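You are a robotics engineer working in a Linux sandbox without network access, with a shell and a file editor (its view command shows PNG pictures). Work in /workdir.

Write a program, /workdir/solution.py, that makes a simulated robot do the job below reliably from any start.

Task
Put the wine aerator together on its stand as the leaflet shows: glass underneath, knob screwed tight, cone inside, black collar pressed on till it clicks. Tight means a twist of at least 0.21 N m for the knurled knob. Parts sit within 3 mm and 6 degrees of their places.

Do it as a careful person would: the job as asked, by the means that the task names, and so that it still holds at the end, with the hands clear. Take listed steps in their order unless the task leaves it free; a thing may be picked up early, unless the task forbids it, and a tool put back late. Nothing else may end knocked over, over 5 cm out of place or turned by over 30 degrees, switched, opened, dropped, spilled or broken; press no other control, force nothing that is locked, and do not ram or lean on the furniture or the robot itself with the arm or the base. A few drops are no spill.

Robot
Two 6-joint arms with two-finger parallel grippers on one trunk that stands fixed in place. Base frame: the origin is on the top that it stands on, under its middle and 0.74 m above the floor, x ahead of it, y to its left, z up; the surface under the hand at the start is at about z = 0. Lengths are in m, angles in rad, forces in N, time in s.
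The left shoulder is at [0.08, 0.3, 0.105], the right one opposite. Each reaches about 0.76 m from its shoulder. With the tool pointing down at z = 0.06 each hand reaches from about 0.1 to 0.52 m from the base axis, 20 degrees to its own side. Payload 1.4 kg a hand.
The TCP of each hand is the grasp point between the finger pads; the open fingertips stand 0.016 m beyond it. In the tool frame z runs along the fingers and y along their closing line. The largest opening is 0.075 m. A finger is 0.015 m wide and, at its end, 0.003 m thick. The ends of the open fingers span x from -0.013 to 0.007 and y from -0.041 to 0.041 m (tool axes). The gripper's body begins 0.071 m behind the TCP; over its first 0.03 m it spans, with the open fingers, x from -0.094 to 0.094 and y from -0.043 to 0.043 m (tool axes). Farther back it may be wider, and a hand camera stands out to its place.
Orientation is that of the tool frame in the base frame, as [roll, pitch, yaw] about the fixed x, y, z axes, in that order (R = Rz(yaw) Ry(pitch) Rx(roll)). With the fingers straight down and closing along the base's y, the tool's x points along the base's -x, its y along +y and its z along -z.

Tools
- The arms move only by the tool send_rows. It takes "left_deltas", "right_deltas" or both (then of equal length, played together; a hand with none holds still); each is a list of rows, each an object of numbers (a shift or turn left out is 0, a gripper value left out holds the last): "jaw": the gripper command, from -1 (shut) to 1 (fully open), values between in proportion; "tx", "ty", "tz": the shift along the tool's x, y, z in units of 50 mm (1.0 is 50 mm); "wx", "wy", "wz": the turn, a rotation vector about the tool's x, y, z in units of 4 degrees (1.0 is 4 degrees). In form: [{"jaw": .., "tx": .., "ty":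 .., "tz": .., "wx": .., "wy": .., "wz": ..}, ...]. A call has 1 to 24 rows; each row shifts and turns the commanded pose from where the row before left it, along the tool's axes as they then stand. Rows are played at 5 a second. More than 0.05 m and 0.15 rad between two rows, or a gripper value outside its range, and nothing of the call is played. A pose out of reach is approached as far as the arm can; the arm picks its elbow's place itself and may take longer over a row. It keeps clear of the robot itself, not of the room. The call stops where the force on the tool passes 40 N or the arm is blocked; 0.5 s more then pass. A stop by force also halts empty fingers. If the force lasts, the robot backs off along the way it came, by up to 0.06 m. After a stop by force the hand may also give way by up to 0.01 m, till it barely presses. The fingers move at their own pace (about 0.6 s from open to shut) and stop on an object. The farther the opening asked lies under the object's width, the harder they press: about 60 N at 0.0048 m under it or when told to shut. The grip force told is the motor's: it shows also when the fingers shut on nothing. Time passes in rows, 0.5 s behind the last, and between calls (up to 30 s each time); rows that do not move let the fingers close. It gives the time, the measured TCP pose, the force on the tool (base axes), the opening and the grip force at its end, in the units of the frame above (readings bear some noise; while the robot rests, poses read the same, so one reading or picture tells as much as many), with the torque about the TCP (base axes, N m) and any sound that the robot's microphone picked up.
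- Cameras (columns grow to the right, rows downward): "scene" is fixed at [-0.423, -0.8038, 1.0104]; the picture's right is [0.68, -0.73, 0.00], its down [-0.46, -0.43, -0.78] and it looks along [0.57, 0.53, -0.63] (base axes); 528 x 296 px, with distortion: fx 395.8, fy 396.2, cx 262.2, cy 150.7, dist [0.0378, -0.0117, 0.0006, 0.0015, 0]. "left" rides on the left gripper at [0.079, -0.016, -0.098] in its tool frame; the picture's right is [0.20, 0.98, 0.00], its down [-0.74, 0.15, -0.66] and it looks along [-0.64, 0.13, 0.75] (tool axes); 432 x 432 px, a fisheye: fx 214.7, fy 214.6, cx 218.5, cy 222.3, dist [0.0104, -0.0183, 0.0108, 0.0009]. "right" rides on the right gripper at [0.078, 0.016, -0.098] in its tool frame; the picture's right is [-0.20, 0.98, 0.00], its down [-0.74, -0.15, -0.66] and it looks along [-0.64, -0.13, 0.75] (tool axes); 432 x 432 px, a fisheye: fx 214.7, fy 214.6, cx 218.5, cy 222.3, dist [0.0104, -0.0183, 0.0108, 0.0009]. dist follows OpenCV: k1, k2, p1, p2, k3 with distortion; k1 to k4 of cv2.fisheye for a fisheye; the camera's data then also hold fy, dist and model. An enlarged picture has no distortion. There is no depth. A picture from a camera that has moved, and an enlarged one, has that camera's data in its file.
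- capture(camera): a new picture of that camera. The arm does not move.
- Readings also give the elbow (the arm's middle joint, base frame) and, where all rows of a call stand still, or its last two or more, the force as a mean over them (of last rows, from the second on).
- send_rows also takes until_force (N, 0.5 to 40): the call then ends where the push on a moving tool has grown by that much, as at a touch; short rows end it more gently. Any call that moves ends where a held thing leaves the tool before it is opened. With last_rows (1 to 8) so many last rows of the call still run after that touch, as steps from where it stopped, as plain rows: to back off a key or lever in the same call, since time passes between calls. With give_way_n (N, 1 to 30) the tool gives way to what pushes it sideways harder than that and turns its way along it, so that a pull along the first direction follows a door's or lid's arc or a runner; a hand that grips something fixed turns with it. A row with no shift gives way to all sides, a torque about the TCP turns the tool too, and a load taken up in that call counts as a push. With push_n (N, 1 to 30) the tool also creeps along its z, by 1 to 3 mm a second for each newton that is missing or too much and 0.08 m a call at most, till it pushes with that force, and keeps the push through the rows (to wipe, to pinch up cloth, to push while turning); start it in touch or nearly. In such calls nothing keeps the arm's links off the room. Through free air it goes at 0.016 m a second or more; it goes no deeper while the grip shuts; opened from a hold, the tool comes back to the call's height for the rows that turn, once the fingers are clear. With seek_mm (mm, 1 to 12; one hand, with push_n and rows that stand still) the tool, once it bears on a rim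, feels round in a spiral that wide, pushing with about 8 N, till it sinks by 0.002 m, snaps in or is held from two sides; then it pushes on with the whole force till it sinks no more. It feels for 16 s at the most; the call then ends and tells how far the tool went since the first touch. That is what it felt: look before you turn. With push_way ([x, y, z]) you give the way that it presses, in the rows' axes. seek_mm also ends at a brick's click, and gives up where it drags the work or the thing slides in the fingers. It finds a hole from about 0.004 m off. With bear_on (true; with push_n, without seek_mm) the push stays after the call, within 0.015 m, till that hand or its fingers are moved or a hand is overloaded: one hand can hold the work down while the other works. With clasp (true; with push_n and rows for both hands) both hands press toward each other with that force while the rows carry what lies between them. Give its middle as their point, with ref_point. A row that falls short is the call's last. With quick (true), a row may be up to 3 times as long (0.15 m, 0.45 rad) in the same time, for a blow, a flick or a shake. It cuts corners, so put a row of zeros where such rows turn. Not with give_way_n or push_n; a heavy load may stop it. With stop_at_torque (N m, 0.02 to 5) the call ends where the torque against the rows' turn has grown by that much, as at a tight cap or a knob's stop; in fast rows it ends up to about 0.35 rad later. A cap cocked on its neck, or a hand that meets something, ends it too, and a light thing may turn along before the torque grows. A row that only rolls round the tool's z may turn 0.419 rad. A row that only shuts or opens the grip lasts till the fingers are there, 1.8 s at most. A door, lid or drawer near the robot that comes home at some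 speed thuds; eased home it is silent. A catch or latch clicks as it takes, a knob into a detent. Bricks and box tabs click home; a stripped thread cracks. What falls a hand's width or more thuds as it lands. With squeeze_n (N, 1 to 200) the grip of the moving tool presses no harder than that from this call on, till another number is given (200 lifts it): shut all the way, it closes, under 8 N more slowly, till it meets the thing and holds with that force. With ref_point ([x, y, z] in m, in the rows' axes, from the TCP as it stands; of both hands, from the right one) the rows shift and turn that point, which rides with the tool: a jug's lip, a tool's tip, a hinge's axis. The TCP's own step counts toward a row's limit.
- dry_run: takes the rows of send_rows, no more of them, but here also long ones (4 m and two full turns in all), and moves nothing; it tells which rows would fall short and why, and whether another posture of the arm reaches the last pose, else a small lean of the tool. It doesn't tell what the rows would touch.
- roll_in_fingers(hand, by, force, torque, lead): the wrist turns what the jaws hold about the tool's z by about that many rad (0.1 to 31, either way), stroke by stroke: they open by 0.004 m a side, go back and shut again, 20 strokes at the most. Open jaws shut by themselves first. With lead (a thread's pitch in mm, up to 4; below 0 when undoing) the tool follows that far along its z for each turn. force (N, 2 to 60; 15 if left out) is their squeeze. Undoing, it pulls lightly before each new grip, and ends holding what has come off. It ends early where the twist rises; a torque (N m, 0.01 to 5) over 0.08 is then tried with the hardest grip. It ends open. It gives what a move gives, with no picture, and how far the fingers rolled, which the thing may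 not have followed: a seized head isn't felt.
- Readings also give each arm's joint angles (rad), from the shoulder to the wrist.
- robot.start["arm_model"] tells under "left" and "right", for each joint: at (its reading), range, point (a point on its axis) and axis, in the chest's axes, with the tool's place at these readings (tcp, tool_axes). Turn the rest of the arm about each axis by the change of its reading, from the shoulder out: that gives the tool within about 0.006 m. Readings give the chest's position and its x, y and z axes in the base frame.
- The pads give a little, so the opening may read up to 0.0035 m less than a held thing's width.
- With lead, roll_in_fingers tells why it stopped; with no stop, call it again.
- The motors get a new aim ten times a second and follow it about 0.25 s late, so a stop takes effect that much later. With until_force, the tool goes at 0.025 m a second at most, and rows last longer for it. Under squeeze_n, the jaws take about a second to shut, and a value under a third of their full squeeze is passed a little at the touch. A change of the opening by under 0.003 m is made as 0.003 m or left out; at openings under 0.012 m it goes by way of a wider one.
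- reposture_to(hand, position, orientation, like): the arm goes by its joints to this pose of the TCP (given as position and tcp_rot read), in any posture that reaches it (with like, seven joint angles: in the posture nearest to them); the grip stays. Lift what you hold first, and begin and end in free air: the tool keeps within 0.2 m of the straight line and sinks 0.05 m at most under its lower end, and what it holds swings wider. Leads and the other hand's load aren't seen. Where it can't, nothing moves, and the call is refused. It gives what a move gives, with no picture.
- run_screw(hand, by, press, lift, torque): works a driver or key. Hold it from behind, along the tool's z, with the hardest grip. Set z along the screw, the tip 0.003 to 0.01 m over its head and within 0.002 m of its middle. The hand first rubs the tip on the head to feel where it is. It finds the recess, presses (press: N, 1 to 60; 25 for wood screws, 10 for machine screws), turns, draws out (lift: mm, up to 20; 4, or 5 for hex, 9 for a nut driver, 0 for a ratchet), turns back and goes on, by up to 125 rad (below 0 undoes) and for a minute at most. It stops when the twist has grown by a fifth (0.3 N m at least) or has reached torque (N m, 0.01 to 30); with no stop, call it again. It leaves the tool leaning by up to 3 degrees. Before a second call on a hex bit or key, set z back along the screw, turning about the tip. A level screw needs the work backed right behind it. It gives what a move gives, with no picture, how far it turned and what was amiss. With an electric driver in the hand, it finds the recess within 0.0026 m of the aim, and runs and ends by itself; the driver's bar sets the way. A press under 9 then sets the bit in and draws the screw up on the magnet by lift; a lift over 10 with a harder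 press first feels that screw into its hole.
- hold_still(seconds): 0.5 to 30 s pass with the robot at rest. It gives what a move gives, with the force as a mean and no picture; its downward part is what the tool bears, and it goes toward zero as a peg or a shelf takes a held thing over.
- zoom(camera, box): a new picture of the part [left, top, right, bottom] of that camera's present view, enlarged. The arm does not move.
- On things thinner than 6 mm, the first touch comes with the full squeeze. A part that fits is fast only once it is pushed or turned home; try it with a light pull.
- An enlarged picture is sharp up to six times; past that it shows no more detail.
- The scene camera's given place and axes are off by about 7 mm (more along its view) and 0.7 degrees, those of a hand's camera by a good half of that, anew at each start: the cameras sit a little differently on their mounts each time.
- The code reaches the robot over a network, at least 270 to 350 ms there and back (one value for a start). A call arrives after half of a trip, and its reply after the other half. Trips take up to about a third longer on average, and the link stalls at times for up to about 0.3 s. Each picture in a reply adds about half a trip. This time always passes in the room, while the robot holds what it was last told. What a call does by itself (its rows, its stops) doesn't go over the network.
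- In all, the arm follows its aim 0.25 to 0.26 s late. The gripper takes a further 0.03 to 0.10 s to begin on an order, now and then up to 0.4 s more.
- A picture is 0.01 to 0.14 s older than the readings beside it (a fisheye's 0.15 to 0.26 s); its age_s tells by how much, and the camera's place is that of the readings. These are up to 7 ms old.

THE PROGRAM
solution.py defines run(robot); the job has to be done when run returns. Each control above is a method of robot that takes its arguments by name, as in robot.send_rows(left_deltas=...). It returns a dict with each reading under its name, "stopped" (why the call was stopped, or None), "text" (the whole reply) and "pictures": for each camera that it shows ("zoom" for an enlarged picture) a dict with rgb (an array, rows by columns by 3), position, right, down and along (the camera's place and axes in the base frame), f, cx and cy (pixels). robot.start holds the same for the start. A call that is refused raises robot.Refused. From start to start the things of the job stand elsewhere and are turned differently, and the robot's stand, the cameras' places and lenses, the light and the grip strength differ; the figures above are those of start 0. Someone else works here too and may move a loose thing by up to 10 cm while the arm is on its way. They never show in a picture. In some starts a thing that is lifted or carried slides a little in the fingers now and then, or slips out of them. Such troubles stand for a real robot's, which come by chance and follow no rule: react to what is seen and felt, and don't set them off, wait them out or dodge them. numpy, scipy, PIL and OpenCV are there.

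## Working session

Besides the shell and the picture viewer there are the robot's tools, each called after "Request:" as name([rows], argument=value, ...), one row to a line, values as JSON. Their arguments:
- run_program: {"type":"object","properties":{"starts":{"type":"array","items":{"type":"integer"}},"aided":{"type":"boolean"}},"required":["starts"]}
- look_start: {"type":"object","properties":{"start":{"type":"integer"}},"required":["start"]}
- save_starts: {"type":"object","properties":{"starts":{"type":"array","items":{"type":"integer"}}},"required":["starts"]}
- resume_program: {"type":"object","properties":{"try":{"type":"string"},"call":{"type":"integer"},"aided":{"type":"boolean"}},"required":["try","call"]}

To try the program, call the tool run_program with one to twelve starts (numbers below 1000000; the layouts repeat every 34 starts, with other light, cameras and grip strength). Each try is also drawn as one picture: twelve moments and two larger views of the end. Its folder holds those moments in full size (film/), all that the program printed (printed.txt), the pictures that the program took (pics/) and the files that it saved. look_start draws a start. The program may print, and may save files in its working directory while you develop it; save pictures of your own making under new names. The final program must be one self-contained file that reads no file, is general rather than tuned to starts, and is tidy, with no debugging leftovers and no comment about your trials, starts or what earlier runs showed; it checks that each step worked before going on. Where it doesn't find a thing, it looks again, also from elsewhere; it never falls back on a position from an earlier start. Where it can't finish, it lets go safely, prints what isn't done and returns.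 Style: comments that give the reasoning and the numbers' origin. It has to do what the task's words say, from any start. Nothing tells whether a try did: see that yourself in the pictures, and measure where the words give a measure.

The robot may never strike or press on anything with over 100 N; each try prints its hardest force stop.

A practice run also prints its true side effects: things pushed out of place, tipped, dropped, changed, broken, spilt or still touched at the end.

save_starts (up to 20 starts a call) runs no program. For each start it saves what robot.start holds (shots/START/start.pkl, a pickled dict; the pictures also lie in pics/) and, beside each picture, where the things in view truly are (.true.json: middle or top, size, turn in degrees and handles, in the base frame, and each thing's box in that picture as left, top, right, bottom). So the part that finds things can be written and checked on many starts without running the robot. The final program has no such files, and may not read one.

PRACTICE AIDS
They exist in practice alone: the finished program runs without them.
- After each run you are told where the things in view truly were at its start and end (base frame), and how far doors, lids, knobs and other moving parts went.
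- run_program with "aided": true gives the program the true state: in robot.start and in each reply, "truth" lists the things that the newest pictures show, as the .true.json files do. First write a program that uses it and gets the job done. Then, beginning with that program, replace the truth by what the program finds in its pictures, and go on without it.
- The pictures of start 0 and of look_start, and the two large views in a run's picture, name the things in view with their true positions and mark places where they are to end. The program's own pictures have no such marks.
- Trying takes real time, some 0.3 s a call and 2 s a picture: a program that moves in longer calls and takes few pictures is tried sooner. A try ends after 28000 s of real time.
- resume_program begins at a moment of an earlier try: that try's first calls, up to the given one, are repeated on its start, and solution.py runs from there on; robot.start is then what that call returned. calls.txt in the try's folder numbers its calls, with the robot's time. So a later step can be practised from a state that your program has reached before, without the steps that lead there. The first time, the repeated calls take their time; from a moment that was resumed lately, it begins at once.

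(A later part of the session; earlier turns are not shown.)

Request:
run_program(starts=[204,239,206,207,208,209,210,211,212,213,214,233], aided=true)

```text
start 204: the program ran to its end; ended at 1855 s after 829 calls; force stops 0; side effects: none; picture: runs/052_start204/film.png
truly, at the start (base frame, m): slate base middle [0.355, 0.024, 0.03], turned -62.0 degrees; drip dish middle [0.272, 0.314, 0.009], turned 172.0 degrees; small tasting glass middle [0.368, -0.24, 0.037], turned -19.0 degrees; square column middle [0.171, 0.145, 0.01], turned 90.0 degrees; wooden arm middle [0.175, -0.076, 0.008], turned -15.0 degrees; aerator body middle [0.202, -0.16, 0.043], turned -178.0 degrees; spreader cone middle [0.561, -0.203, 0.023], turned 127.0 degrees; sediment sieve middle [0.348, -0.128, 0.012], turned 177.0 degrees; knurled knob middle [0.112, 0.18, 0.011], turned -41.0 degrees; pouring collar middle [0.414, -0.45, 0.022], turned -85.0 degrees; wine aerator leaflet middle [0.573, 0.307, 0.133], turned -91.0 degrees
truly, at the end (base frame, m): slate base middle [0.355, 0.024, 0.03], turned -62.0 degrees; drip dish middle [0.374, -0.011, 0.029], turned 118.0 degrees; small tasting glass middle [0.374, -0.012, 0.061], turned 10.0 degrees; square column middle [0.332, 0.067, 0.1], turned 118.0 degrees; wooden arm middle [0.355, 0.024, 0.158], turned -62.0 degrees; aerator body middle [0.374, -0.013, 0.159], turned -159.0 degrees; sediment sieve middle [0.374, -0.013, 0.237], turned -83.0 degrees; knurled knob middle [0.332, 0.066, 0.178], turned -120.0 degrees; pouring collar middle [0.374, -0.013, 0.216], turned -23.0 degrees
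Trouble: the dish is not where it was.
Trouble: the left arm stopped: stopped in row 13 (left hand): the held thing left the tool; the commanded pose is now the measured
All steps are done.
829 1852s cpu 118 DONE 9 ['knob 2.4mm 1deg']

start 239: the program ran to its end; ended at 2585 s after 1112 calls; force stops 0; side effects: none; picture: runs/052_start239/film.png
truly, at the start (base frame, m): slate base middle [0.216, -0.221, 0.03], turned 55.0 degrees; drip dish middle [0.092, -0.086, 0.009], turned 3.0 degrees; small tasting glass middle [0.666, -0.433, 0.037], turned 134.0 degrees; square column middle [0.142, -0.001, 0.01], turned 144.0 degrees; wooden arm middle [0.215, 0.064, 0.008], turned -59.0 degrees; aerator body middle [0.472, -0.173, 0.043], turned 5.0 degrees; spreader cone middle [0.369, -0.143, 0.023], turned 68.0 degrees; sediment sieve middle [0.553, -0.228, 0.012], turned 155.0 degrees; knurled knob middle [0.323, -0.088, 0.011], turned -133.0 degrees; pouring collar middle [0.491, -0.018, 0.022], turned 166.0 degrees; wine aerator leaflet middle [0.388, 0.286, 0.133], turned -45.0 degrees
truly, at the end (base frame, m): slate base middle [0.198, -0.216, 0.03], turned 42.0 degrees; drip dish middle [0.229, -0.19, 0.029], turned -121.0 degrees; small tasting glass middle [0.228, -0.189, 0.061], turned 105.0 degrees; square column middle [0.162, -0.249, 0.1], turned -138.0 degrees; wooden arm middle [0.199, -0.217, 0.158], turned 41.0 degrees; sediment sieve middle [0.231, -0.19, 0.237], turned 162.0 degrees; knurled knob middle [0.162, -0.249, 0.178], turned 64.0 degrees; pouring collar middle [0.231, -0.19, 0.216], turned -33.0 degrees; wine aerator leaflet middle [0.388, 0.286, 0.133], turned -45.0 degrees
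Trouble: the glass has shifted in the fingers.
Trouble: the knob is not where it was.
Trouble: the cone can't be lined up with its seat.
All steps are done.
1112 2581s cpu 162 DONE 9 ['body 2.4mm 1deg']

start 206: the program ran to its end; ended at 2160 s after 945 calls; force stops 0; side effects: none; picture: runs/052_start206/film.png
truly, at the start (base frame, m): slate base middle [0.379, -0.008, 0.03], turned -113.0 degrees; drip dish middle [0.395, 0.273, 0.009], turned 125.0 degrees; small tasting glass middle [0.234, -0.03, 0.037], turned -146.0 degrees; square column middle [0.304, 0.265, 0.01], turned 79.0 degrees; wooden arm middle [0.102, 0.128, 0.008], turned 133.0 degrees; aerator body middle [0.417, -0.373, 0.043], turned 73.0 degrees; spreader cone middle [0.344, -0.174, 0.023], turned 169.0 degrees; sediment sieve middle [0.464, -0.254, 0.012], turned 127.0 degrees; knurled knob middle [0.418, 0.164, 0.011], turned -24.0 degrees; pouring collar middle [0.168, -0.291, 0.022], turned 147.0 degrees; wine aerator leaflet middle [0.625, 0.308, 0.133], turned -89.0 degrees
truly, at the end (base frame, m): slate base middle [0.379, -0.008, 0.03], turned -114.0 degrees; drip dish middle [0.363, -0.044, 0.029], turned 83.0 degrees; small tasting glass middle [0.362, -0.044, 0.061], turned -173.0 degrees; square column middle [0.399, 0.038, 0.1], turned -24.0 degrees; wooden arm middle [0.379, -0.008, 0.158], turned -114.0 degrees; aerator body middle [0.362, -0.045, 0.159], turned 125.0 degrees; sediment sieve middle [0.361, -0.045, 0.237], turned 158.0 degrees; knurled knob middle [0.398, 0.037, 0.178], turned -53.0 degrees; pouring collar middle [0.362, -0.045, 0.216], turned -46.0 degrees
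Trouble: the dish is not where it was.
Trouble: the right arm comes too near the robot itself.
Trouble: the left arm comes too near the robot itself.
All steps are done.
945 2156s cpu 162 DONE 9 []

start 207: the program ran to its end; ended at 2185 s after 964 calls; force stops 0; side effects: none; picture: runs/052_start207/film.png
truly, at the start (base frame, m): slate base middle [0.175, 0.039, 0.03], turned -90.0 degrees; drip dish middle [0.371, 0.154, 0.009], turned -173.0 degrees; small tasting glass middle [0.36, -0.301, 0.037], turned -81.0 degrees; square column middle [0.261, 0.284, 0.01], turned 128.0 degrees; wooden arm middle [0.37, 0.297, 0.008], turned -98.0 degrees; aerator body middle [0.3, -0.102, 0.043], turned -141.0 degrees; spreader cone middle [0.286, -0.257, 0.023], turned 11.0 degrees; sediment sieve middle [0.214, -0.418, 0.012], turned 107.0 degrees; knurled knob middle [0.246, -0.188, 0.011], turned -121.0 degrees; pouring collar middle [0.39, -0.073, 0.022], turned 154.0 degrees; wine aerator leaflet middle [0.642, 0.263, 0.133], turned -85.0 degrees
truly, at the end (base frame, m): slate base middle [0.175, 0.039, 0.03], turned -90.0 degrees; drip dish middle [0.176, -0.001, 0.029], turned 138.0 degrees; small tasting glass middle [0.175, -0.002, 0.061], turned -11.0 degrees; square column middle [0.176, 0.089, 0.1], turned 90.0 degrees; wooden arm middle [0.176, 0.039, 0.158], turned -90.0 degrees; aerator body middle [0.176, -0.002, 0.159], turned -144.0 degrees; spreader cone middle [0.176, -0.001, 0.192], turned 93.0 degrees; sediment sieve middle [0.441, 0.006, 0.012], turned 126.0 degrees; knurled knob middle [0.176, 0.088, 0.178], turned -145.0 degrees; pouring collar middle [0.176, -0.002, 0.216], turned -169.0 degrees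; wine aerator leaflet middle [0.642, 0.263, 0.133], turned -85.0 degrees
Trouble: the knob has shifted in the fingers.
Trouble: the right arm stopped: stopped in row 11 (right hand): the held thing left the tool; the commanded pose is now the measur
All steps are done.
964 2182s cpu 149 DONE 9 ['sieve 348.1mm 0deg']

start 208: the program ran to its end; ended at 2158 s after 930 calls; force stops 0; side effects: none; picture: runs/052_start208/film.png
truly, at the start (base frame, m): slate base middle [0.199, -0.025, 0.03], turned -18.0 degrees; drip dish middle [0.427, 0.238, 0.009], turned 130.0 degrees; small tasting glass middle [0.364, 0.045, 0.037], turned 154.0 degrees; square column middle [0.154, 0.219, 0.01], turned 107.0 degrees; wooden arm middle [0.259, 0.234, 0.008], turned -99.0 degrees; aerator body middle [0.438, -0.174, 0.043], turned -66.0 degrees; spreader cone middle [0.293, -0.184, 0.023], turned -3.0 degrees; sediment sieve middle [0.572, -0.2, 0.012], turned 13.0 degrees; knurled knob middle [0.379, 0.116, 0.011], turned 64.0 degrees; pouring collar middle [0.359, -0.077, 0.022], turned -157.0 degrees; wine aerator leaflet middle [0.636, 0.292, 0.133], turned -98.0 degrees
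truly, at the end (base frame, m): slate base middle [0.199, -0.025, 0.03], turned -18.0 degrees; drip dish middle [0.237, -0.037, 0.029], turned 90.0 degrees; small tasting glass middle [0.237, -0.038, 0.061], turned 159.0 degrees; square column middle [0.152, -0.01, 0.1], turned -108.0 degrees; wooden arm middle [0.199, -0.025, 0.158], turned -19.0 degrees; aerator body middle [0.238, -0.039, 0.159], turned -31.0 degrees; sediment sieve middle [0.239, -0.039, 0.237], turned 51.0 degrees; knurled knob middle [0.153, -0.01, 0.178], turned -169.0 degrees; pouring collar middle [0.238, -0.039, 0.216], turned -140.0 degrees
Trouble: the dish is not where it was.
Trouble: the arm is not where it was.
Trouble: the knob is not where it was.
All steps are done.
930 2154s cpu 175 DONE 9 []

start 209: the program ran to its end; ended at 2174 s after 938 calls; force stops 0; side effects: none; picture: runs/052_start209/film.png
truly, at the start (base frame, m): slate base middle [0.319, -0.006, 0.03], turned -1.0 degrees; drip dish middle [0.372, 0.372, 0.009], turned 138.0 degrees; small tasting glass middle [0.434, -0.308, 0.037], turned -79.0 degrees; square column middle [0.256, 0.236, 0.01], turned 87.0 degrees; wooden arm middle [0.066, 0.14, 0.008], turned -177.0 degrees; aerator body middle [0.271, -0.14, 0.043], turned -12.0 degrees; spreader cone middle [0.394, -0.392, 0.023], turned 148.0 degrees; sediment sieve middle [0.2, -0.238, 0.012], turned -145.0 degrees; knurled knob middle [0.131, 0.012, 0.011], turned -49.0 degrees; pouring collar middle [0.359, -0.126, 0.022], turned -87.0 degrees; wine aerator leaflet middle [0.581, 0.33, 0.133], turned -84.0 degrees
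truly, at the end (base frame, m): slate base middle [0.319, -0.006, 0.03], turned -1.0 degrees; drip dish middle [0.359, -0.007, 0.029], turned 82.0 degrees; small tasting glass middle [0.359, -0.006, 0.061], turned -111.0 degrees; square column middle [0.27, -0.005, 0.1], turned -91.0 degrees; wooden arm middle [0.319, -0.006, 0.158], turned -1.0 degrees; aerator body middle [0.36, -0.007, 0.159], turned 6.0 degrees; sediment sieve middle [0.361, -0.006, 0.237], turned -93.0 degrees; knurled knob middle [0.271, -0.005, 0.178], turned -88.0 degrees; pouring collar middle [0.361, -0.007, 0.216], turned -51.0 degrees; wine aerator leaflet middle [0.581, 0.33, 0.133], turned -84.0 degrees
Trouble: no way is found to bring the glass to its place.
All steps are done.
938 2170s cpu 160 DONE 9 ['knob 2.2mm 1deg']

start 210: the program ran to its end; ended at 2187 s after 921 calls; force stops 0; side effects: none; picture: runs/052_start210/film.png
truly, at the start (base frame, m): slate base middle [0.238, -0.046, 0.03], turned -167.0 degrees; drip dish middle [0.312, 0.097, 0.009], turned 52.0 degrees; small tasting glass middle [0.226, -0.224, 0.037], turned -66.0 degrees; square column middle [0.269, 0.285, 0.01], turned 124.0 degrees; wooden arm middle [0.431, 0.009, 0.008], turned 66.0 degrees; aerator body middle [0.267, -0.453, 0.043], turned 64.0 degrees; spreader cone middle [0.333, -0.163, 0.023], turned 50.0 degrees; sediment sieve middle [0.406, -0.145, 0.012], turned -177.0 degrees; knurled knob middle [0.362, 0.188, 0.011], turned -64.0 degrees; pouring collar middle [0.501, -0.297, 0.022], turned -13.0 degrees; wine aerator leaflet middle [0.629, 0.23, 0.133], turned -82.0 degrees
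truly, at the end (base frame, m): slate base middle [0.238, -0.047, 0.03], turned -168.0 degrees; drip dish middle [0.199, -0.055, 0.029], turned -175.0 degrees; small tasting glass middle [0.199, -0.055, 0.061], turned -67.0 degrees; square column middle [0.287, -0.036, 0.1], turned 102.0 degrees; wooden arm middle [0.238, -0.046, 0.158], turned -169.0 degrees; aerator body middle [0.198, -0.054, 0.159], turned 75.0 degrees; sediment sieve middle [0.197, -0.053, 0.237], turned 142.0 degrees; knurled knob middle [0.286, -0.036, 0.178], turned -78.0 degrees; pouring collar middle [0.197, -0.054, 0.216], turned 52.0 degrees; wine aerator leaflet middle [0.629, 0.23, 0.133], turned -82.0 degrees
Trouble: the dish is not where it was.
Trouble: the left arm stopped: stopped in row 6 (left hand): the held thing left the tool; the commanded pose is now the measured 
Trouble: the right arm stopped: stopped in row 7 (right hand): the held thing left the tool; the commanded pose is now the measure
Trouble: the sieve has shifted in the fingers.
All steps are done.
921 2183s cpu 142 DONE 9 []

start 211: the program ran to its end; ended at 2136 s after 898 calls; force stops 0; side effects: none; picture: runs/052_start211/film.png
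truly, at the start (base frame, m): slate base middle [0.281, -0.061, 0.03], turned 147.0 degrees; drip dish middle [0.47, 0.02, 0.009], turned -118.0 degrees; small tasting glass middle [0.353, -0.227, 0.037], turned -79.0 degrees; square column middle [0.26, 0.133, 0.01], turned 90.0 degrees; wooden arm middle [0.341, 0.166, 0.008], turned -90.0 degrees; aerator body middle [0.519, -0.305, 0.043], turned -54.0 degrees; spreader cone middle [0.223, -0.239, 0.023], turned 68.0 degrees; sediment sieve middle [0.48, -0.173, 0.012], turned 37.0 degrees; knurled knob middle [0.126, 0.069, 0.011], turned -112.0 degrees; pouring collar middle [0.229, -0.452, 0.022], turned -46.0 degrees; wine aerator leaflet middle [0.657, 0.101, 0.133], turned -93.0 degrees
truly, at the end (base frame, m): slate base middle [0.28, -0.062, 0.03], turned 148.0 degrees; drip dish middle [0.247, -0.04, 0.029], turned 47.0 degrees; small tasting glass middle [0.246, -0.04, 0.061], turned -40.0 degrees; square column middle [0.322, -0.088, 0.1], turned -122.0 degrees; wooden arm middle [0.281, -0.062, 0.158], turned 147.0 degrees; aerator body middle [0.246, -0.039, 0.159], turned 3.0 degrees; sediment sieve middle [0.246, -0.039, 0.237], turned 76.0 degrees; knurled knob middle [0.322, -0.088, 0.178], turned 80.0 degrees; pouring collar middle [0.246, -0.039, 0.216], turned -94.0 degrees
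Trouble: the left hand does not get round the dish.
All steps are done.
898 2133s cpu 137 DONE 9 []

start 212: the program ran to its end; ended at 2001 s after 907 calls; force stops 0; side effects: none; picture: runs/052_start212/film.png
truly, at the start (base frame, m): slate base middle [0.275, 0.017, 0.03], turned -70.0 degrees; drip dish middle [0.432, 0.452, 0.009], turned 110.0 degrees; small tasting glass middle [0.443, 0.008, 0.037], turned -134.0 degrees; square column middle [0.257, 0.333, 0.01], turned 98.0 degrees; wooden arm middle [0.435, 0.271, 0.008], turned 109.0 degrees; aerator body middle [0.515, -0.095, 0.043], turned 114.0 degrees; spreader cone middle [0.173, -0.236, 0.023], turned 130.0 degrees; sediment sieve middle [0.427, -0.236, 0.012], turned 26.0 degrees; knurled knob middle [0.467, 0.163, 0.011], turned 73.0 degrees; pouring collar middle [0.418, -0.13, 0.022], turned 119.0 degrees; wine aerator leaflet middle [0.621, 0.397, 0.133], turned -93.0 degrees
truly, at the end (base frame, m): slate base middle [0.275, 0.017, 0.03], turned -70.0 degrees; drip dish middle [0.289, -0.021, 0.029], turned 33.0 degrees; small tasting glass middle [0.288, -0.021, 0.061], turned -138.0 degrees; square column middle [0.258, 0.063, 0.1], turned -70.0 degrees; wooden arm middle [0.275, 0.017, 0.158], turned -70.0 degrees; aerator body middle [0.288, -0.022, 0.159], turned 139.0 degrees; sediment sieve middle [0.289, -0.023, 0.237], turned 58.0 degrees; knurled knob middle [0.258, 0.062, 0.178], turned -52.0 degrees; pouring collar middle [0.289, -0.022, 0.216], turned 115.0 degrees
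Trouble: the body has shifted in the fingers.
Trouble: the collar has shifted in the fingers.
Trouble: the collar has shifted in the fingers.
All steps are done.
907 1998s cpu 166 DONE 9 ['knob 2.2mm 1deg']

start 213: the program ran to its end; ended at 2105 s after 906 calls; force stops 0; side effects: none; picture: runs/052_start213/film.png
truly, at the start (base frame, m): slate base middle [0.322, -0.259, 0.03], turned 84.0 degrees; drip dish middle [0.459, -0.222, 0.009], turned -101.0 degrees; small tasting glass middle [0.136, -0.226, 0.037], turned 168.0 degrees; square column middle [0.244, 0.065, 0.01], turned 79.0 degrees; wooden arm middle [0.118, 0.013, 0.008], turned -97.0 degrees; aerator body middle [0.141, -0.377, 0.043], turned -137.0 degrees; spreader cone middle [0.189, -0.608, 0.023], turned -179.0 degrees; sediment sieve middle [0.349, -0.433, 0.012], turned -152.0 degrees; knurled knob middle [0.46, 0.037, 0.011], turned 30.0 degrees; pouring collar middle [0.336, -0.079, 0.022], turned 176.0 degrees; wine aerator leaflet middle [0.654, -0.028, 0.133], turned -86.0 degrees
truly, at the end (base frame, m): slate base middle [0.322, -0.259, 0.03], turned 84.0 degrees; drip dish middle [0.326, -0.218, 0.029], turned -103.0 degrees; small tasting glass middle [0.325, -0.219, 0.061], turned -85.0 degrees; square column middle [0.317, -0.308, 0.1], turned -96.0 degrees; wooden arm middle [0.322, -0.259, 0.158], turned 84.0 degrees; aerator body middle [0.327, -0.218, 0.159], turned 12.0 degrees; sediment sieve middle [0.327, -0.217, 0.237], turned -118.0 degrees; knurled knob middle [0.317, -0.307, 0.178], turned -14.0 degrees; pouring collar middle [0.327, -0.217, 0.216], turned 146.0 degrees
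Trouble: the column is not where it was.
All steps are done.
906 2102s cpu 135 DONE 9 []

start 214: the program ran to its end; ended at 2249 s after 937 calls; force stops 0; side effects: none; picture: runs/052_start214/film.png
truly, at the start (base frame, m): slate base middle [0.232, 0.084, 0.03], turned 140.0 degrees; drip dish middle [0.597, 0.273, 0.009], turned -2.0 degrees; small tasting glass middle [0.342, -0.139, 0.037], turned -63.0 degrees; square column middle [0.261, 0.295, 0.01], turned 70.0 degrees; wooden arm middle [0.424, 0.229, 0.008], turned -174.0 degrees; aerator body middle [0.283, -0.077, 0.043], turned 0.0 degrees; spreader cone middle [-0.005, -0.179, 0.023], turned 23.0 degrees; sediment sieve middle [0.175, -0.097, 0.012], turned 138.0 degrees; knurled knob middle [0.477, 0.117, 0.011], turned 12.0 degrees; pouring collar middle [0.382, -0.003, 0.022], turned 139.0 degrees; wine aerator leaflet middle [0.658, -0.01, 0.133], turned -146.0 degrees
truly, at the end (base frame, m): slate base middle [0.232, 0.084, 0.03], turned 140.0 degrees; drip dish middle [0.201, 0.11, 0.029], turned 117.0 degrees; small tasting glass middle [0.201, 0.109, 0.061], turned -30.0 degrees; square column middle [0.27, 0.052, 0.1], turned 50.0 degrees; wooden arm middle [0.232, 0.084, 0.158], turned 139.0 degrees; aerator body middle [0.201, 0.11, 0.159], turned 25.0 degrees; sediment sieve middle [0.201, 0.11, 0.237], turned -156.0 degrees; knurled knob middle [0.269, 0.052, 0.178], turned 98.0 degrees; pouring collar middle [0.201, 0.11, 0.216], turned 170.0 degrees
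Trouble: the dish is not where it was.
Trouble: the right arm comes too near the robot itself.
All steps are done.
937 2245s cpu 160 DONE 9 []

start 233: the program ran to its end; ended at 3783 s after 2921 calls; force stops 0; side effects: none; picture: runs/052_start233/film.png
truly, at the start (base frame, m): slate base middle [0.225, 0.139, 0.03], turned 35.0 degrees; drip dish middle [0.121, 0.455, 0.009], turned -94.0 degrees; small tasting glass middle [0.433, 0.234, 0.037], turned 152.0 degrees; square column middle [0.235, 0.412, 0.01], turned 94.0 degrees; wooden arm middle [0.39, 0.426, 0.008], turned 9.0 degrees; aerator body middle [0.437, -0.117, 0.043], turned 58.0 degrees; spreader cone middle [0.12, -0.1, 0.023], turned -19.0 degrees; sediment sieve middle [0.383, 0.094, 0.012], turned -168.0 degrees; knurled knob middle [0.506, 0.128, 0.011], turned 167.0 degrees; pouring collar middle [0.267, -0.056, 0.022], turned 45.0 degrees; wine aerator leaflet middle [0.616, 0.518, 0.133], turned -95.0 degrees
truly, at the end (base frame, m): slate base middle [0.225, 0.139, 0.03], turned 35.0 degrees; drip dish middle [0.258, 0.163, 0.029], turned -152.0 degrees; small tasting glass middle [0.419, 0.215, 0.025], turned -29.0 degrees; square column middle [0.185, 0.11, 0.1], turned -145.0 degrees; wooden arm middle [0.226, 0.138, 0.158], turned 34.0 degrees; aerator body middle [0.26, 0.161, 0.159], turned 89.0 degrees; spreader cone middle [0.261, 0.161, 0.192], turned 5.0 degrees; sediment sieve middle [0.383, 0.094, 0.012], turned -168.0 degrees; knurled knob middle [0.186, 0.11, 0.178], turned 174.0 degrees; pouring collar middle [0.263, 0.16, 0.192], turned -94.0 degrees
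Trouble: the right arm stopped: stopped in row 5 (right hand): the held thing left the tool; the commanded pose is now the measure
Trouble: the body is not where it was.
Trouble: the fingers shut to 16 mm on the collar.
Trouble: not found: collar.
Not done: collar, sieve.
2921 3780s cpu 395 DONE 7 ['glass 173.1mm 88deg', 'knob 2.2mm 1deg', 'body 2.4mm 1deg', 'collar 24.2mm 173deg', 'sieve 243.7mm 0de
```

```bash
cd /workdir && for s in 204 239 206 207 208 209 210 211 212 213 214 233; do echo "== $s"; grep -h "DROP\|LANDED\|^Trouble" runs/052_start$s/log.txt | sed 's/cpu *[0-9]*//; s/; the commanded.*//; s/stopped in row.*hand)://' | cut -c1-90 | tr '\n' ';' | cut -c1-1100; echo; done
```

```text
== 204
 58    0s  DROP dish 123 0.062 [0.43 0.41];Trouble: the dish is not where it was.;Trouble: the left arm stopped:  the held thing left the tool;515 1151s  DROP body 90 0.002 [ 0.26 -0.11];539 1226s  LANDED body [0.229, -0.11, 0.022] 81;686 1561s  DROP sieve 121 0.062 [ 0.42 -0.24];709 1633s  LANDED sieve [0.396, -0.209, 0.012] 180;

== 239
Trouble: the glass has shifted in the fingers.;248  578s  DROP knob 90 0.017 [0.27 0.  ];274  657s  LANDED knob [0.273, -0.001, 0.016] 90;293  657s  DROP knob 180 0.047 [ 0.28 -0.07];319  744s  LANDED knob [0.282, -0.046, 0.011] 180;Trouble: the knob is not where it was.;861 1992s  DROP cone 110 0.047 [0.27 0.12];882 2058s  LANDED cone [0.248, 0.118, 0.012] 107;Trouble: the cone can't be lined up with its seat.;980 2269s  DROP collar 100 0.017 [0.28 0.01];1007 2346s  LANDED collar [0.328, 0.026, 0.022] 0;

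== 206
Trouble: the dish is not where it was.;168  236s  DROP glass 75 0.002 [ 0.18 -0.02];193  318s  LANDED glass [0.206, -0.056, 0.025] 88;Trouble: the right arm comes too near the robot itself.;Trouble: the left arm comes too near the robot itself.;418  780s  DROP knob 95 0.017 [0.33 0.28];444  867s  LANDED knob [0.316, 0.324, 0.016] 90;825 1846s  NODROP collar;846 1923s  NODROP collar;

== 207
Trouble: the knob has shifted in the fingers.;589 1295s  DROP body 80.5 0.002 [ 0.3  -0.13];617 1380s  LANDED body [0.264, -0.122, 0.022] 81;625 1380s  DROP body 180 0.047 [0.36 0.04];649 1457s  LANDED body [0.362, -0.035, 0.021] 81;703 1568s  DROP cone 100 0.032 [ 0.28 -0.13];730 1652s  LANDED cone [0.228, -0.115, 0.012] 107;857 1955s  DROP sieve 121 0.062 [ 0.31 -0.18];883 2037s  LANDED sieve [0.305, -0.222, 0.012] 180;Trouble: the right arm stopped:  the held thing left the tool;

== 208
114  111s  DROP dish 123 0.062 [0.39 0.38];137  200s  LANDED dish [0.369, 0.335, 0.009] 180;Trouble: the dish is not where it was.;Trouble: the arm is not where it was.;385  738s  DROP knob 123 0.062 [0.31 0.23];407  810s  LANDED knob [0.29, 0.215, 0.011] 180;Trouble: the knob is not where it was.;749 1682s  DROP cone 110 0.047 [0.33 0.07];774 1771s  LANDED cone [0.335, 0.084, 0.012] 107;

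== 209
146  196s  DROP glass 70 0.002 [ 0.41 -0.29];173  287s  LANDED glass [0.4, -0.234, 0.025] 88;Trouble: no way is found to bring the glass to its place.;705 1564s  DROP body 60 0.002 [0.29 0.14];729 1646s  LANDED body [0.302, 0.183, 0.022] 81;824 1856s  DROP collar 90 0.002 [ 0.31 -0.19];846 1933s  LANDED collar [0.303, -0.176, 0.029] 90;

== 210
 86   60s  DROP dish 123 0.062 [0.21 0.23];113  178s  LANDED dish [0.252, 0.195, 0.009] 180;Trouble: the dish is not where it was.;Trouble: the left arm stopped:  the held thing left the tool;625 1472s  DROP body 90 0.002 [ 0.27 -0.35];Trouble: the right arm stopped:  the held thing left the tool;815 1899s  DROP sieve 121 0.062 [ 0.4  -0.04];839 1979s  LANDED sieve [0.414, -0.049, 0.093] 121;Trouble: the sieve has shifted in the fingers.;

== 211
Trouble: the left hand does not get round the dish.;263  526s  DROP knob 90 0.017 [0.26 0.12];290  612s  LANDED knob [0.247, 0.12, 0.016] 90;298  612s  DROP knob 180 0.047 [0.31 0.1 ];321  688s  LANDED knob [0.305, 0.118, 0.011] 180;639 1529s  DROP cone 110 0.047 [0.27 0.12];666 1620s  LANDED cone [0.241, 0.121, 0.012] 107;740 1796s  DROP collar 100 0.017 [ 0.21 -0.44];763 1869s  LANDED collar [0.204, -0.489, 0.022] 0;

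== 212
124  157s  DROP glass 75 0.002 [0.45 0.04];150  234s  LANDED glass [0.458, 0.085, 0.025] 88;377  628s  DROP knob 95 0.017 [0.53 0.12];398  692s  LANDED knob [0.537, 0.136, 0.011] 0;Trouble: the body has shifted in the fingers.;756 1589s  DROP collar 90 0.002 [ 0.31 -0.19];784 1681s  LANDED collar [0.285, -0.193, 0.029] 90;794 1681s  DROP collar 180 0.032 [ 0.49 -0.09];Trouble: the collar has shifted in the fingers.;Trouble: the collar has shifted in the fingers.;

== 213
Trouble: the column is not where it was.;603 1327s  NODROP body;625 1398s  NODROP body;665 1506s  DROP cone 100 0.032 [ 0.46 -0.06];691 1592s  LANDED cone [0.423, -0.02, 0.012] 107;803 1855s  DROP sieve 121 0.062 [ 0.47 -0.09];826 1931s  LANDED sieve [0.44, -0.057, 0.012] 180;

== 214
 96   70s  DROP dish 123 0.077 [0.53 0.3 ];124  188s  LANDED dish [0.53, 0.258, 0.009] 180;Trouble: the dish is not where it was.;427  856s  DROP knob 123 0.062 [0.45 0.06];451  928s  LANDED knob [0.465, 0.087, 0.011] 180;767 1800s  NODROP cone;Trouble: the right arm comes too near the robot itself.;

== 233
140  186s  DROP glass 70 0.002 [0.43 0.26];164  256s  LANDED glass [0.419, 0.215, 0.025] 88;Trouble: the right arm stopped:  the held thing left the tool;625 1397s  DROP body 60 0.002 [ 0.43 -0.11];648 1464s  LANDED body [0.416, -0.087, 0.022] 81;726 1655s  DROP collar 90 0.002 [ 0.24 -0.09];750 1728s  LANDED collar [0.263, -0.064, 0.029] 90;Trouble: the body is not where it was.;Trouble: the fingers shut to 16 mm on the collar.;Trouble: not found: collar.;Trouble: not found: collar.;Trouble: not found: collar.;Trouble: not found: collar.;Trouble: the collar is not where it was.;Trouble: the collar is not where it was.;Trouble: the collar is not where it was.;Trouble: the collar is not where it was.;
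```

```bash
cd /workdir && awk '/DROP sieve/{f=1} f' runs/052_start207/log.txt | cut -c1-170 | head -60
```

```text
857 1955s cpu 127 DROP sieve 121 0.062 [ 0.31 -0.18]
      fit495@862 right sieve q=0.34 m=6.3 n=758 move [-5.5  4.5 -0.4 -0.5  1.5  0.3] vs truth [-13.  -4.   1.]
      fit496@864 right sieve q=0.33 m=0.6 n=884 move [-0.3  0.   0.1 -0.3  0.2  0.1] vs truth [-10.  -4.   1.]
      fit497@866 right sieve q=0.34 m=1.1 n=865 move [-0.5 -0.2  0.4 -0.4 -0.   0. ] vs truth [-10.  -4.   1.]
      fit498@868 right sieve q=0.32 m=1.8 n=921 move [ 0.5 -0.2 -0.3 -0.1 -0.1 -0. ] vs truth [-10.  -4.  -0.]
      fit499@871 right sieve q=0.42 m=0.2 n=809 move [ 0.1 -0.6 -0.2 -0.2 -0.1 -0. ] vs truth [-9. -4.  0.]
      fit500@875 right sieve q=0.40 m=0.0 n=836 move [ 0.   0.1  0.   0.  -0.  -0. ] vs truth [-9. -4. -1.]
883 2037s cpu 128 LANDED sieve [0.305, -0.222, 0.012] 180
883 2037s cpu 129 scan scene ['sieve']
      fit501@891 scene sieve q=0.50 m=0.7 n=276 move [-0.3 -4.3  1.4  0.1  0.1 -0. ] vs truth [-11.  -0.  17.]
      fit502@891 scene dish q=0.23 m=0.8 n=304 move [-0.6 -5.3 -0.3 -0.1 -0.  -0. ] vs truth [ 120. -225.  -19.]
      fit503@891 scene dish q=0.18 m=0.9 n=203 move [-0.4 -5.6  0.1 -0.  -0.  -0. ] vs truth [ 120. -225.  -19.]
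      fit504@891 scene sieve q=0.29 m=0.5 n=266 move [-1.7 -3.  -3.   0.   0.   0. ] vs truth [-13.   1.  13.]
891 2037s cpu 129 sighted scene sieve [ 0.297 -0.221] [(0.71, 'sieve'), (0.26, 'dish'), (0.21, 'dish'), (0.35, 'sieve')]
891 2037s cpu 129 scan left ['sieve']
      fit505@892 left base q=0.22 m=0.1 n=91 move [-0.3 -0.1 -0.2  0.1 -0.   0.1] vs truth [-3. -3.  1.]
      fit506@892 left arm q=0.29 m=0.0 n=41 move [-0.1 -0.1 -0.   0.   0.  -0. ] vs truth [-2. -0.  2.]
      fit507@892 left collar q=0.29 m=0.1 n=69 move [-0.1 -0.1 -0.5 -0.1  0.   0. ] vs truth [-1.  0.  2.]
      fit508@892 left dish q=0.13 m=0.0 n=31 move [ 0.1  0.2  0.1 -0.   0.  -0. ] vs truth [-4. -2.  1.]
      fit509@896 left sieve q=0.44 m=0.4 n=246 move [ 1.1  1.6  0.7  0.1  0.3 -0. ] vs truth [-6.  7.  6.]
      fit510@896 left dish q=0.12 m=0.1 n=331 move [ 1.4  0.9  0.2 -0.1 -0.   0. ] vs truth [ 123. -223.  -20.]
      fit511@896 left dish q=0.15 m=0.1 n=196 move [ 1.4 -1.2 -0.  -0.1 -0.   0. ] vs truth [ 123. -225.  -20.]
      fit512@896 left sieve q=0.12 m=1.0 n=305 move [ 1.8 10.1  0.9 -0.2 -0.   0. ] vs truth [-6. 15.  6.]
896 2037s cpu 130 sighted left sieve [ 0.297 -0.226] [(0.5, 'sieve'), (0.1, 'dish'), (0.14, 'dish'), (0.12, 'sieve')]
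      fit513@897 left sieve q=0.15 m=5.8 n=247 move [ 6.  22.  -1.   0.  -0.2  0. ] vs truth [-5. 31. 22.]
      fit514@897 left dish q=0.12 m=0.9 n=332 move [ 3.3 -6.8 -0.1  0.2 -0.   0. ] vs truth [ 121. -227.  -20.]
      fit515@897 left dish q=0.11 m=0.1 n=198 move [ 0.8 -3.3  0.1  0.  -0.   0. ] vs truth [ 119. -224.  -20.]
      fit516@897 left sieve q=0.13 m=1.2 n=306 move [ 5.3  6.4  0.6 -0.2 -0.  -0. ] vs truth [-6. 15.  6.]
897 2037s cpu 131 sighted left sieve [ 0.294 -0.222] [(0.12, 'sieve'), (0.1, 'dish'), (0.07, 'dish'), (0.1, 'sieve')]
897 2037s cpu 131 FOUND sieve None [-7. -3. -0.] tilt 180/180
897 2037s cpu 139 plan sieve 9.8 right True
      fit517@901 right sieve q=0.30 m=0.4 n=633 move [-1.5 -0.9  0.7 -0.3 -0.1 -0. ] vs truth [-9. -4.  3.]
      fit518@903 right sieve q=0.27 m=0.7 n=716 move [-0.1 -0.6 -0.   0.   0.4 -0. ] vs truth [-8. -4.  2.]
      fit519@903 right sieve q=0.27 m=0.1 n=716 move [-0.1 -0.6  0.2 -0.1 -0.   0. ] vs truth [-8. -4.  2.]
      fit520@905 right sieve q=0.40 m=1.1 n=645 move [-0.9  0.1 -0.2 -0.3  0.3  0.2] vs truth [-8. -3.  1.]
      fit521@907 right sieve q=0.39 m=0.8 n=675 move [-0.  -0.4 -0.  -0.1  0.1 -0. ] vs truth [-8. -3.  1.]
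      fit522@909 right sieve q=0.39 m=0.7 n=679 move [-0.1  0.3 -0.   0.   0.1  0. ] vs truth [-8. -3.  1.]
      fit523@912 right sieve q=0.39 m=0.6 n=595 move [-0.3  0.3 -0.1  1.1 -0.2 -0. ] vs truth [-7. -3.  2.]
      fit524@915 right sieve q=0.38 m=0.0 n=615 move [-0.   0.   0.1 -0.   0.  -0.1] vs truth [-3. -3.  6.]
      fit525@921 right sieve q=0.35 m=30.5 n=630 move [ -1.1 -17.9   4.9   1.3  -0.4  -1.3] vs truth [-4. -1.  6.]
      fit526@921 right sieve q=0.35 m=8.3 n=630 move [ -1.2 -17.9   4.9   1.3  -0.4  -0.4] vs truth [-4. -1.  6.]
921 2123s cpu 143 plan sieve 0.7 right False
      fit527@924 right sieve q=0.32 m=0.6 n=844 move [ 1.4 -0.5  0.1  0.3 -0.  -0.1] vs truth [-6. -1.  1.]
      fit528@926 right sieve q=0.34 m=0.8 n=911 move [ 0.1 -0.7  0.1  0.2 -0.  -0. ] vs truth [-6. -2.  1.]
      fit529@928 right sieve q=0.33 m=0.6 n=891 move [-0.7  0.1  0.1  0.1 -0.   0. ] vs truth [-7. -2.  0.]
      fit530@930 right sieve q=0.33 m=5.1 n=939 move [-0.9  0.5 -0.5  0.  -0.1  0.1] vs truth [-7. -1. -0.]
   TEXT 932 stopped in row 11 (right hand): the held thing left the tool; the commanded pose is now the measured one
Trouble: the right arm stopped: stopped in row 11 (right hand): the held thing left the tool; the commanded pose is now the measured one.
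934 2158s cpu 144 scan scene ['sieve']
      fit531@940 scene sieve q=0.03 m=0.0 n=217 move [ 0.7  0.   0.1  0.  -0.  -0. ] vs truth [221.  15.  17.]
      fit532@940 scene dish q=0.03 m=1.3 n=222 move [-7.5 -1.   0.2  0.  -0.   0. ] vs truth [485.  21. -19.]
      fit533@940 scene dish q=0.04 m=0.5 n=145 move [-0.9 -4.   0.2 -0.   0.  -0. ] vs truth [492.  18. -19.]
      fit534@940 scene sieve q=0.02 m=1.3 n=226 move [-6.4  2.9 -0.  -0.  -0.  -0. ] vs truth [214.  18.  17.]
940 2158s cpu 145 sighted scene sieve [0.67  0.021] [(0.03, 'sieve'), (0.02, 'dish'), (0.03, 'dish'), (0.02, 'sieve')]
      fit535@941 scene sieve q=0.02 m=0.1 n=215 move [-1.  1. -0. -0. -0. -0.] vs truth [191.  16.  17.]
      fit536@941 scene dish q=0.03 m=4.8 n=215 move [ 6.3 11.9 -0.1 -0.   0.  -0. ] vs truth [471.  34. -19.]
      fit537@941 scene dish q=0.03 m=1.6 n=140 move [ 3.2  7.  -0.1  0.   0.  -0. ] vs truth [468.  29. -19.]
      fit538@941 scene sieve q=0.04 m=1.4 n=212 move [-3.6 -6.  -0.2  0.   0.   0. ] vs truth [189.   9.  16.]
941 2158s cpu 145 sighted scene sieve [0.642 0.021] [(0.01, 'sieve'), (0.02, 'dish'), (0.01, 'dish'), (0.04, 'sieve')]
941 2158s cpu 145 scan left ['sieve']
```

```bash
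cd /workdir && awk '/DROP sieve/{f=1} f' runs/052_start207/log.txt | grep -v " dish q" | cut -c1-150 | tail -14; echo; awk '/LANDED glass/{f=1} f' runs/052_start233/log.txt | cut -c1-150 | head -32; echo; grep -h "glass q" runs/052_start233/log.txt | tail -3 | cut -c1-150
```

```text
953 2158s cpu 147 sighted right sieve [0.437 0.007] [(0.4, 'sieve'), (0.3, 'dish'), (0.42, 'dish'), (0.1, 'sieve')]
      fit551@954 right sieve q=0.32 m=5.7 n=654 move [-0.3 -3.2 -4.7  0.   0.1 -0. ] vs truth [-7. -3.  2.]
      fit554@954 right sieve q=0.11 m=0.6 n=504 move [-2.7 -4.2  0.5 -0.2 -0.1  0. ] vs truth [-10.  -4.   2.]
954 2158s cpu 148 sighted right sieve [0.436 0.007] [(0.36, 'sieve'), (0.29, 'dish'), (0.41, 'dish'), (0.1, 'sieve')]
      fit555@955 scene sieve q=0.26 m=1.6 n=346 move [-0.3 -0.2 -6.8 -0.2  0.4 -0. ] vs truth [-269.  -11.  233.]
      fit556@956 left sieve q=0.19 m=14.8 n=155 move [ 1.6  1.6 -9.6  0.6 -0.9 -0. ] vs truth [-264.   -4.  217.]
956 2158s cpu 148 FOUND sieve collar [-268.  -11.  224.] tilt 1/0
956 2158s cpu 149 seated? sieve [ 0.2 -0.4 -2. ] [-0.3 -0.2  0. ]
      fit557@959 scene glass q=0.35 m=1.8 n=122 move [ 1.1 -0.2 -2.4 -0.1  0.2 -0. ] vs truth [-2. -2. -4.]
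      fit558@960 scene knob q=0.31 m=2.2 n=133 move [-0.2 -1.   0.6  0.4  0.  -0. ] vs truth [-1. -3.  0.]
      fit559@961 scene sieve q=0.27 m=0.6 n=343 move [ 0.1  0.1 -3.3 -0.   0.3  0. ] vs truth [-269.  -11.  233.]
      fit560@961 scene sieve q=0.28 m=0.5 n=343 move [-0.   0.2 -3.3 -0.   0.6 -0.1] vs truth [-269.  -11.  233.]
All steps are done.
964 2182s cpu 149 DONE 9 ['sieve 348.1mm 0deg']

164  256s cpu  39 LANDED glass [0.419, 0.215, 0.025] 88
164  256s cpu  39 scan scene ['glass']
      fit93@169 scene glass q=0.07 m=0.2 n=103 move [-1.7 -1.9  0.2 -0.  -0.  -1.9] vs truth [-173.   53.   -4.]
      fit94@169 scene glass q=0.08 m=0.8 n=110 move [-1.2 -2.2  0.1 -0.  -0.  -5.9] vs truth [-178.   53.   -4.]
      fit95@169 scene glass q=0.01 m=3.3 n=176 move [ 9.5 10.6  0.1 -0.   0.   0. ] vs truth [-163.   66.    9.]
169  256s cpu  40 sighted scene glass [0.251 0.234] [(0.02, 'glass'), (0.04, 'glass'), (0.0, 'glass')]
      fit96@170 scene glass q=0.02 m=1.6 n=79 move [ 9.9  2.1  0.8  0.  -0.  -1.5] vs truth [ 27. 122.  -3.]
      fit97@170 scene glass q=0.03 m=0.0 n=82 move [-0.1  0.4  0.   0.   0.  -0.1] vs truth [ 16. 120.  -4.]
      fit98@170 scene glass q=0.00 m=2.8 n=87 move [13.6 -1.7  0.2  0.   0.  -0. ] vs truth [ 29. 118.   9.]
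170  256s cpu  40 sighted scene glass [0.445 0.3  ] [(0.01, 'glass'), (0.01, 'glass'), (0.01, 'glass')]
      fit99@171 scene glass q=0.02 m=0.0 n=97 move [-0.3  0.2  0.1 -0.  -0.   1. ] vs truth [177.  62.  -4.]
      fit100@171 scene glass q=0.04 m=0.6 n=103 move [ 5.9 -1.4  0.3 -0.  -0.   2.3] vs truth [186.  60.  -3.]
      fit101@171 scene glass q=0.05 m=0.2 n=158 move [-2.7 -2.6 -0.4  0.  -0.  -0. ] vs truth [175.  59.   8.]
171  256s cpu  41 sighted scene glass [0.595 0.24 ] [(0.02, 'glass'), (0.02, 'glass'), (0.03, 'glass')]
171  256s cpu  41 scan left ['glass']
      fit102@172 left arm q=0.29 m=0.4 n=63 move [ 2.5  2.7  1.9  0.2 -0.3  0.1] vs truth [-1. -2.  1.]
      fit103@172 left body q=0.28 m=0.1 n=47 move [-0.9 -0.  -1.2  0.1  0.  -0.1] vs truth [-5. -7. -4.]
      fit104@176 left glass q=0.05 m=0.3 n=178 move [ 0.4 -2.5 -0.2  0.   0.  -3.6] vs truth [ 102. -109.   -2.]
      fit105@176 left glass q=0.07 m=1.6 n=178 move [ 5.7 -3.3 -0.7 -0.   0.   7.6] vs truth [ 109. -108.   -3.]
      fit106@176 left glass q=0.06 m=1.3 n=165 move [-3.7 10.3 -0.5  0.1 -0.  -0. ] vs truth [ 96. -98.  10.]
176  256s cpu  42 sighted left glass [0.539 0.078] [(0.04, 'glass'), (0.05, 'glass'), (0.04, 'glass')]
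      fit107@177 left glass q=0.03 m=2.4 n=228 move [12.3  5.1 -0.3 -0.   0.   2.1] vs truth [198.  33.  -2.]
      fit108@177 left glass q=0.05 m=2.0 n=205 move [ 3.8  4.7 -0.4 -0.   0.   8.3] vs truth [183.  34.  -2.]
      fit109@177 left glass q=0.02 m=0.0 n=232 move [-0.2 -0.4 -0.  -0.  -0.   0. ] vs truth [184.  28.  11.]
177  256s cpu  42 sighted left glass [0.613 0.279] [(0.03, 'glass'), (0.03, 'glass'), (0.02, 'glass')]
      fit110@178 left glass q=0.01 m=2.2 n=213 move [ 9.8  6.8 -0.2  0.   0.   1.2] vs truth [149.  48.  -2.]
      fit111@178 left glass q=0.03 m=0.0 n=213 move [-0.8  0.4  0.  -0.   0.  -0.6] vs truth [138.  42.  -2.]
      fit112@178 left glass q=0.02 m=0.0 n=216 move [ 0.4 -0.5  0.1 -0.   0.   0. ] vs truth [139.  41.  11.]
178  256s cpu  43 sighted left glass [0.568 0.292] [(0.01, 'glass'), (0.03, 'glass'), (0.03, 'glass')]
178  256s cpu  43 scan right ['glass']
      fit113@179 right base q=0.14 m=0.1 n=58 move [ 0.3 -0.  -0.   0.   0.  -0.1] vs truth [-5. -0. -1.]
      fit114@179 right arm q=0.19 m=0.0 n=59 move [ 0.1  0.  -0.2 -0.   0.  -0. ] vs truth [-4. -2. -1.]

      fit126@185 scene glass q=0.17 m=7.4 n=178 move [-1.8  2.1  1.1 -3.  -2.8  0.1] vs truth [-168.  -51.   33.]
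      fit1389@2917 scene glass q=0.21 m=1.9 n=82 move [-1.8  1.9  2.1  0.3 -0.5  0.2] vs truth [-169.  -52.   33.]
      fit1390@2917 scene glass q=0.37 m=7.4 n=82 move [-4.  -0.4  3.  -1.1 -3.   0.5] vs truth [-173.  -53.   33.]
```

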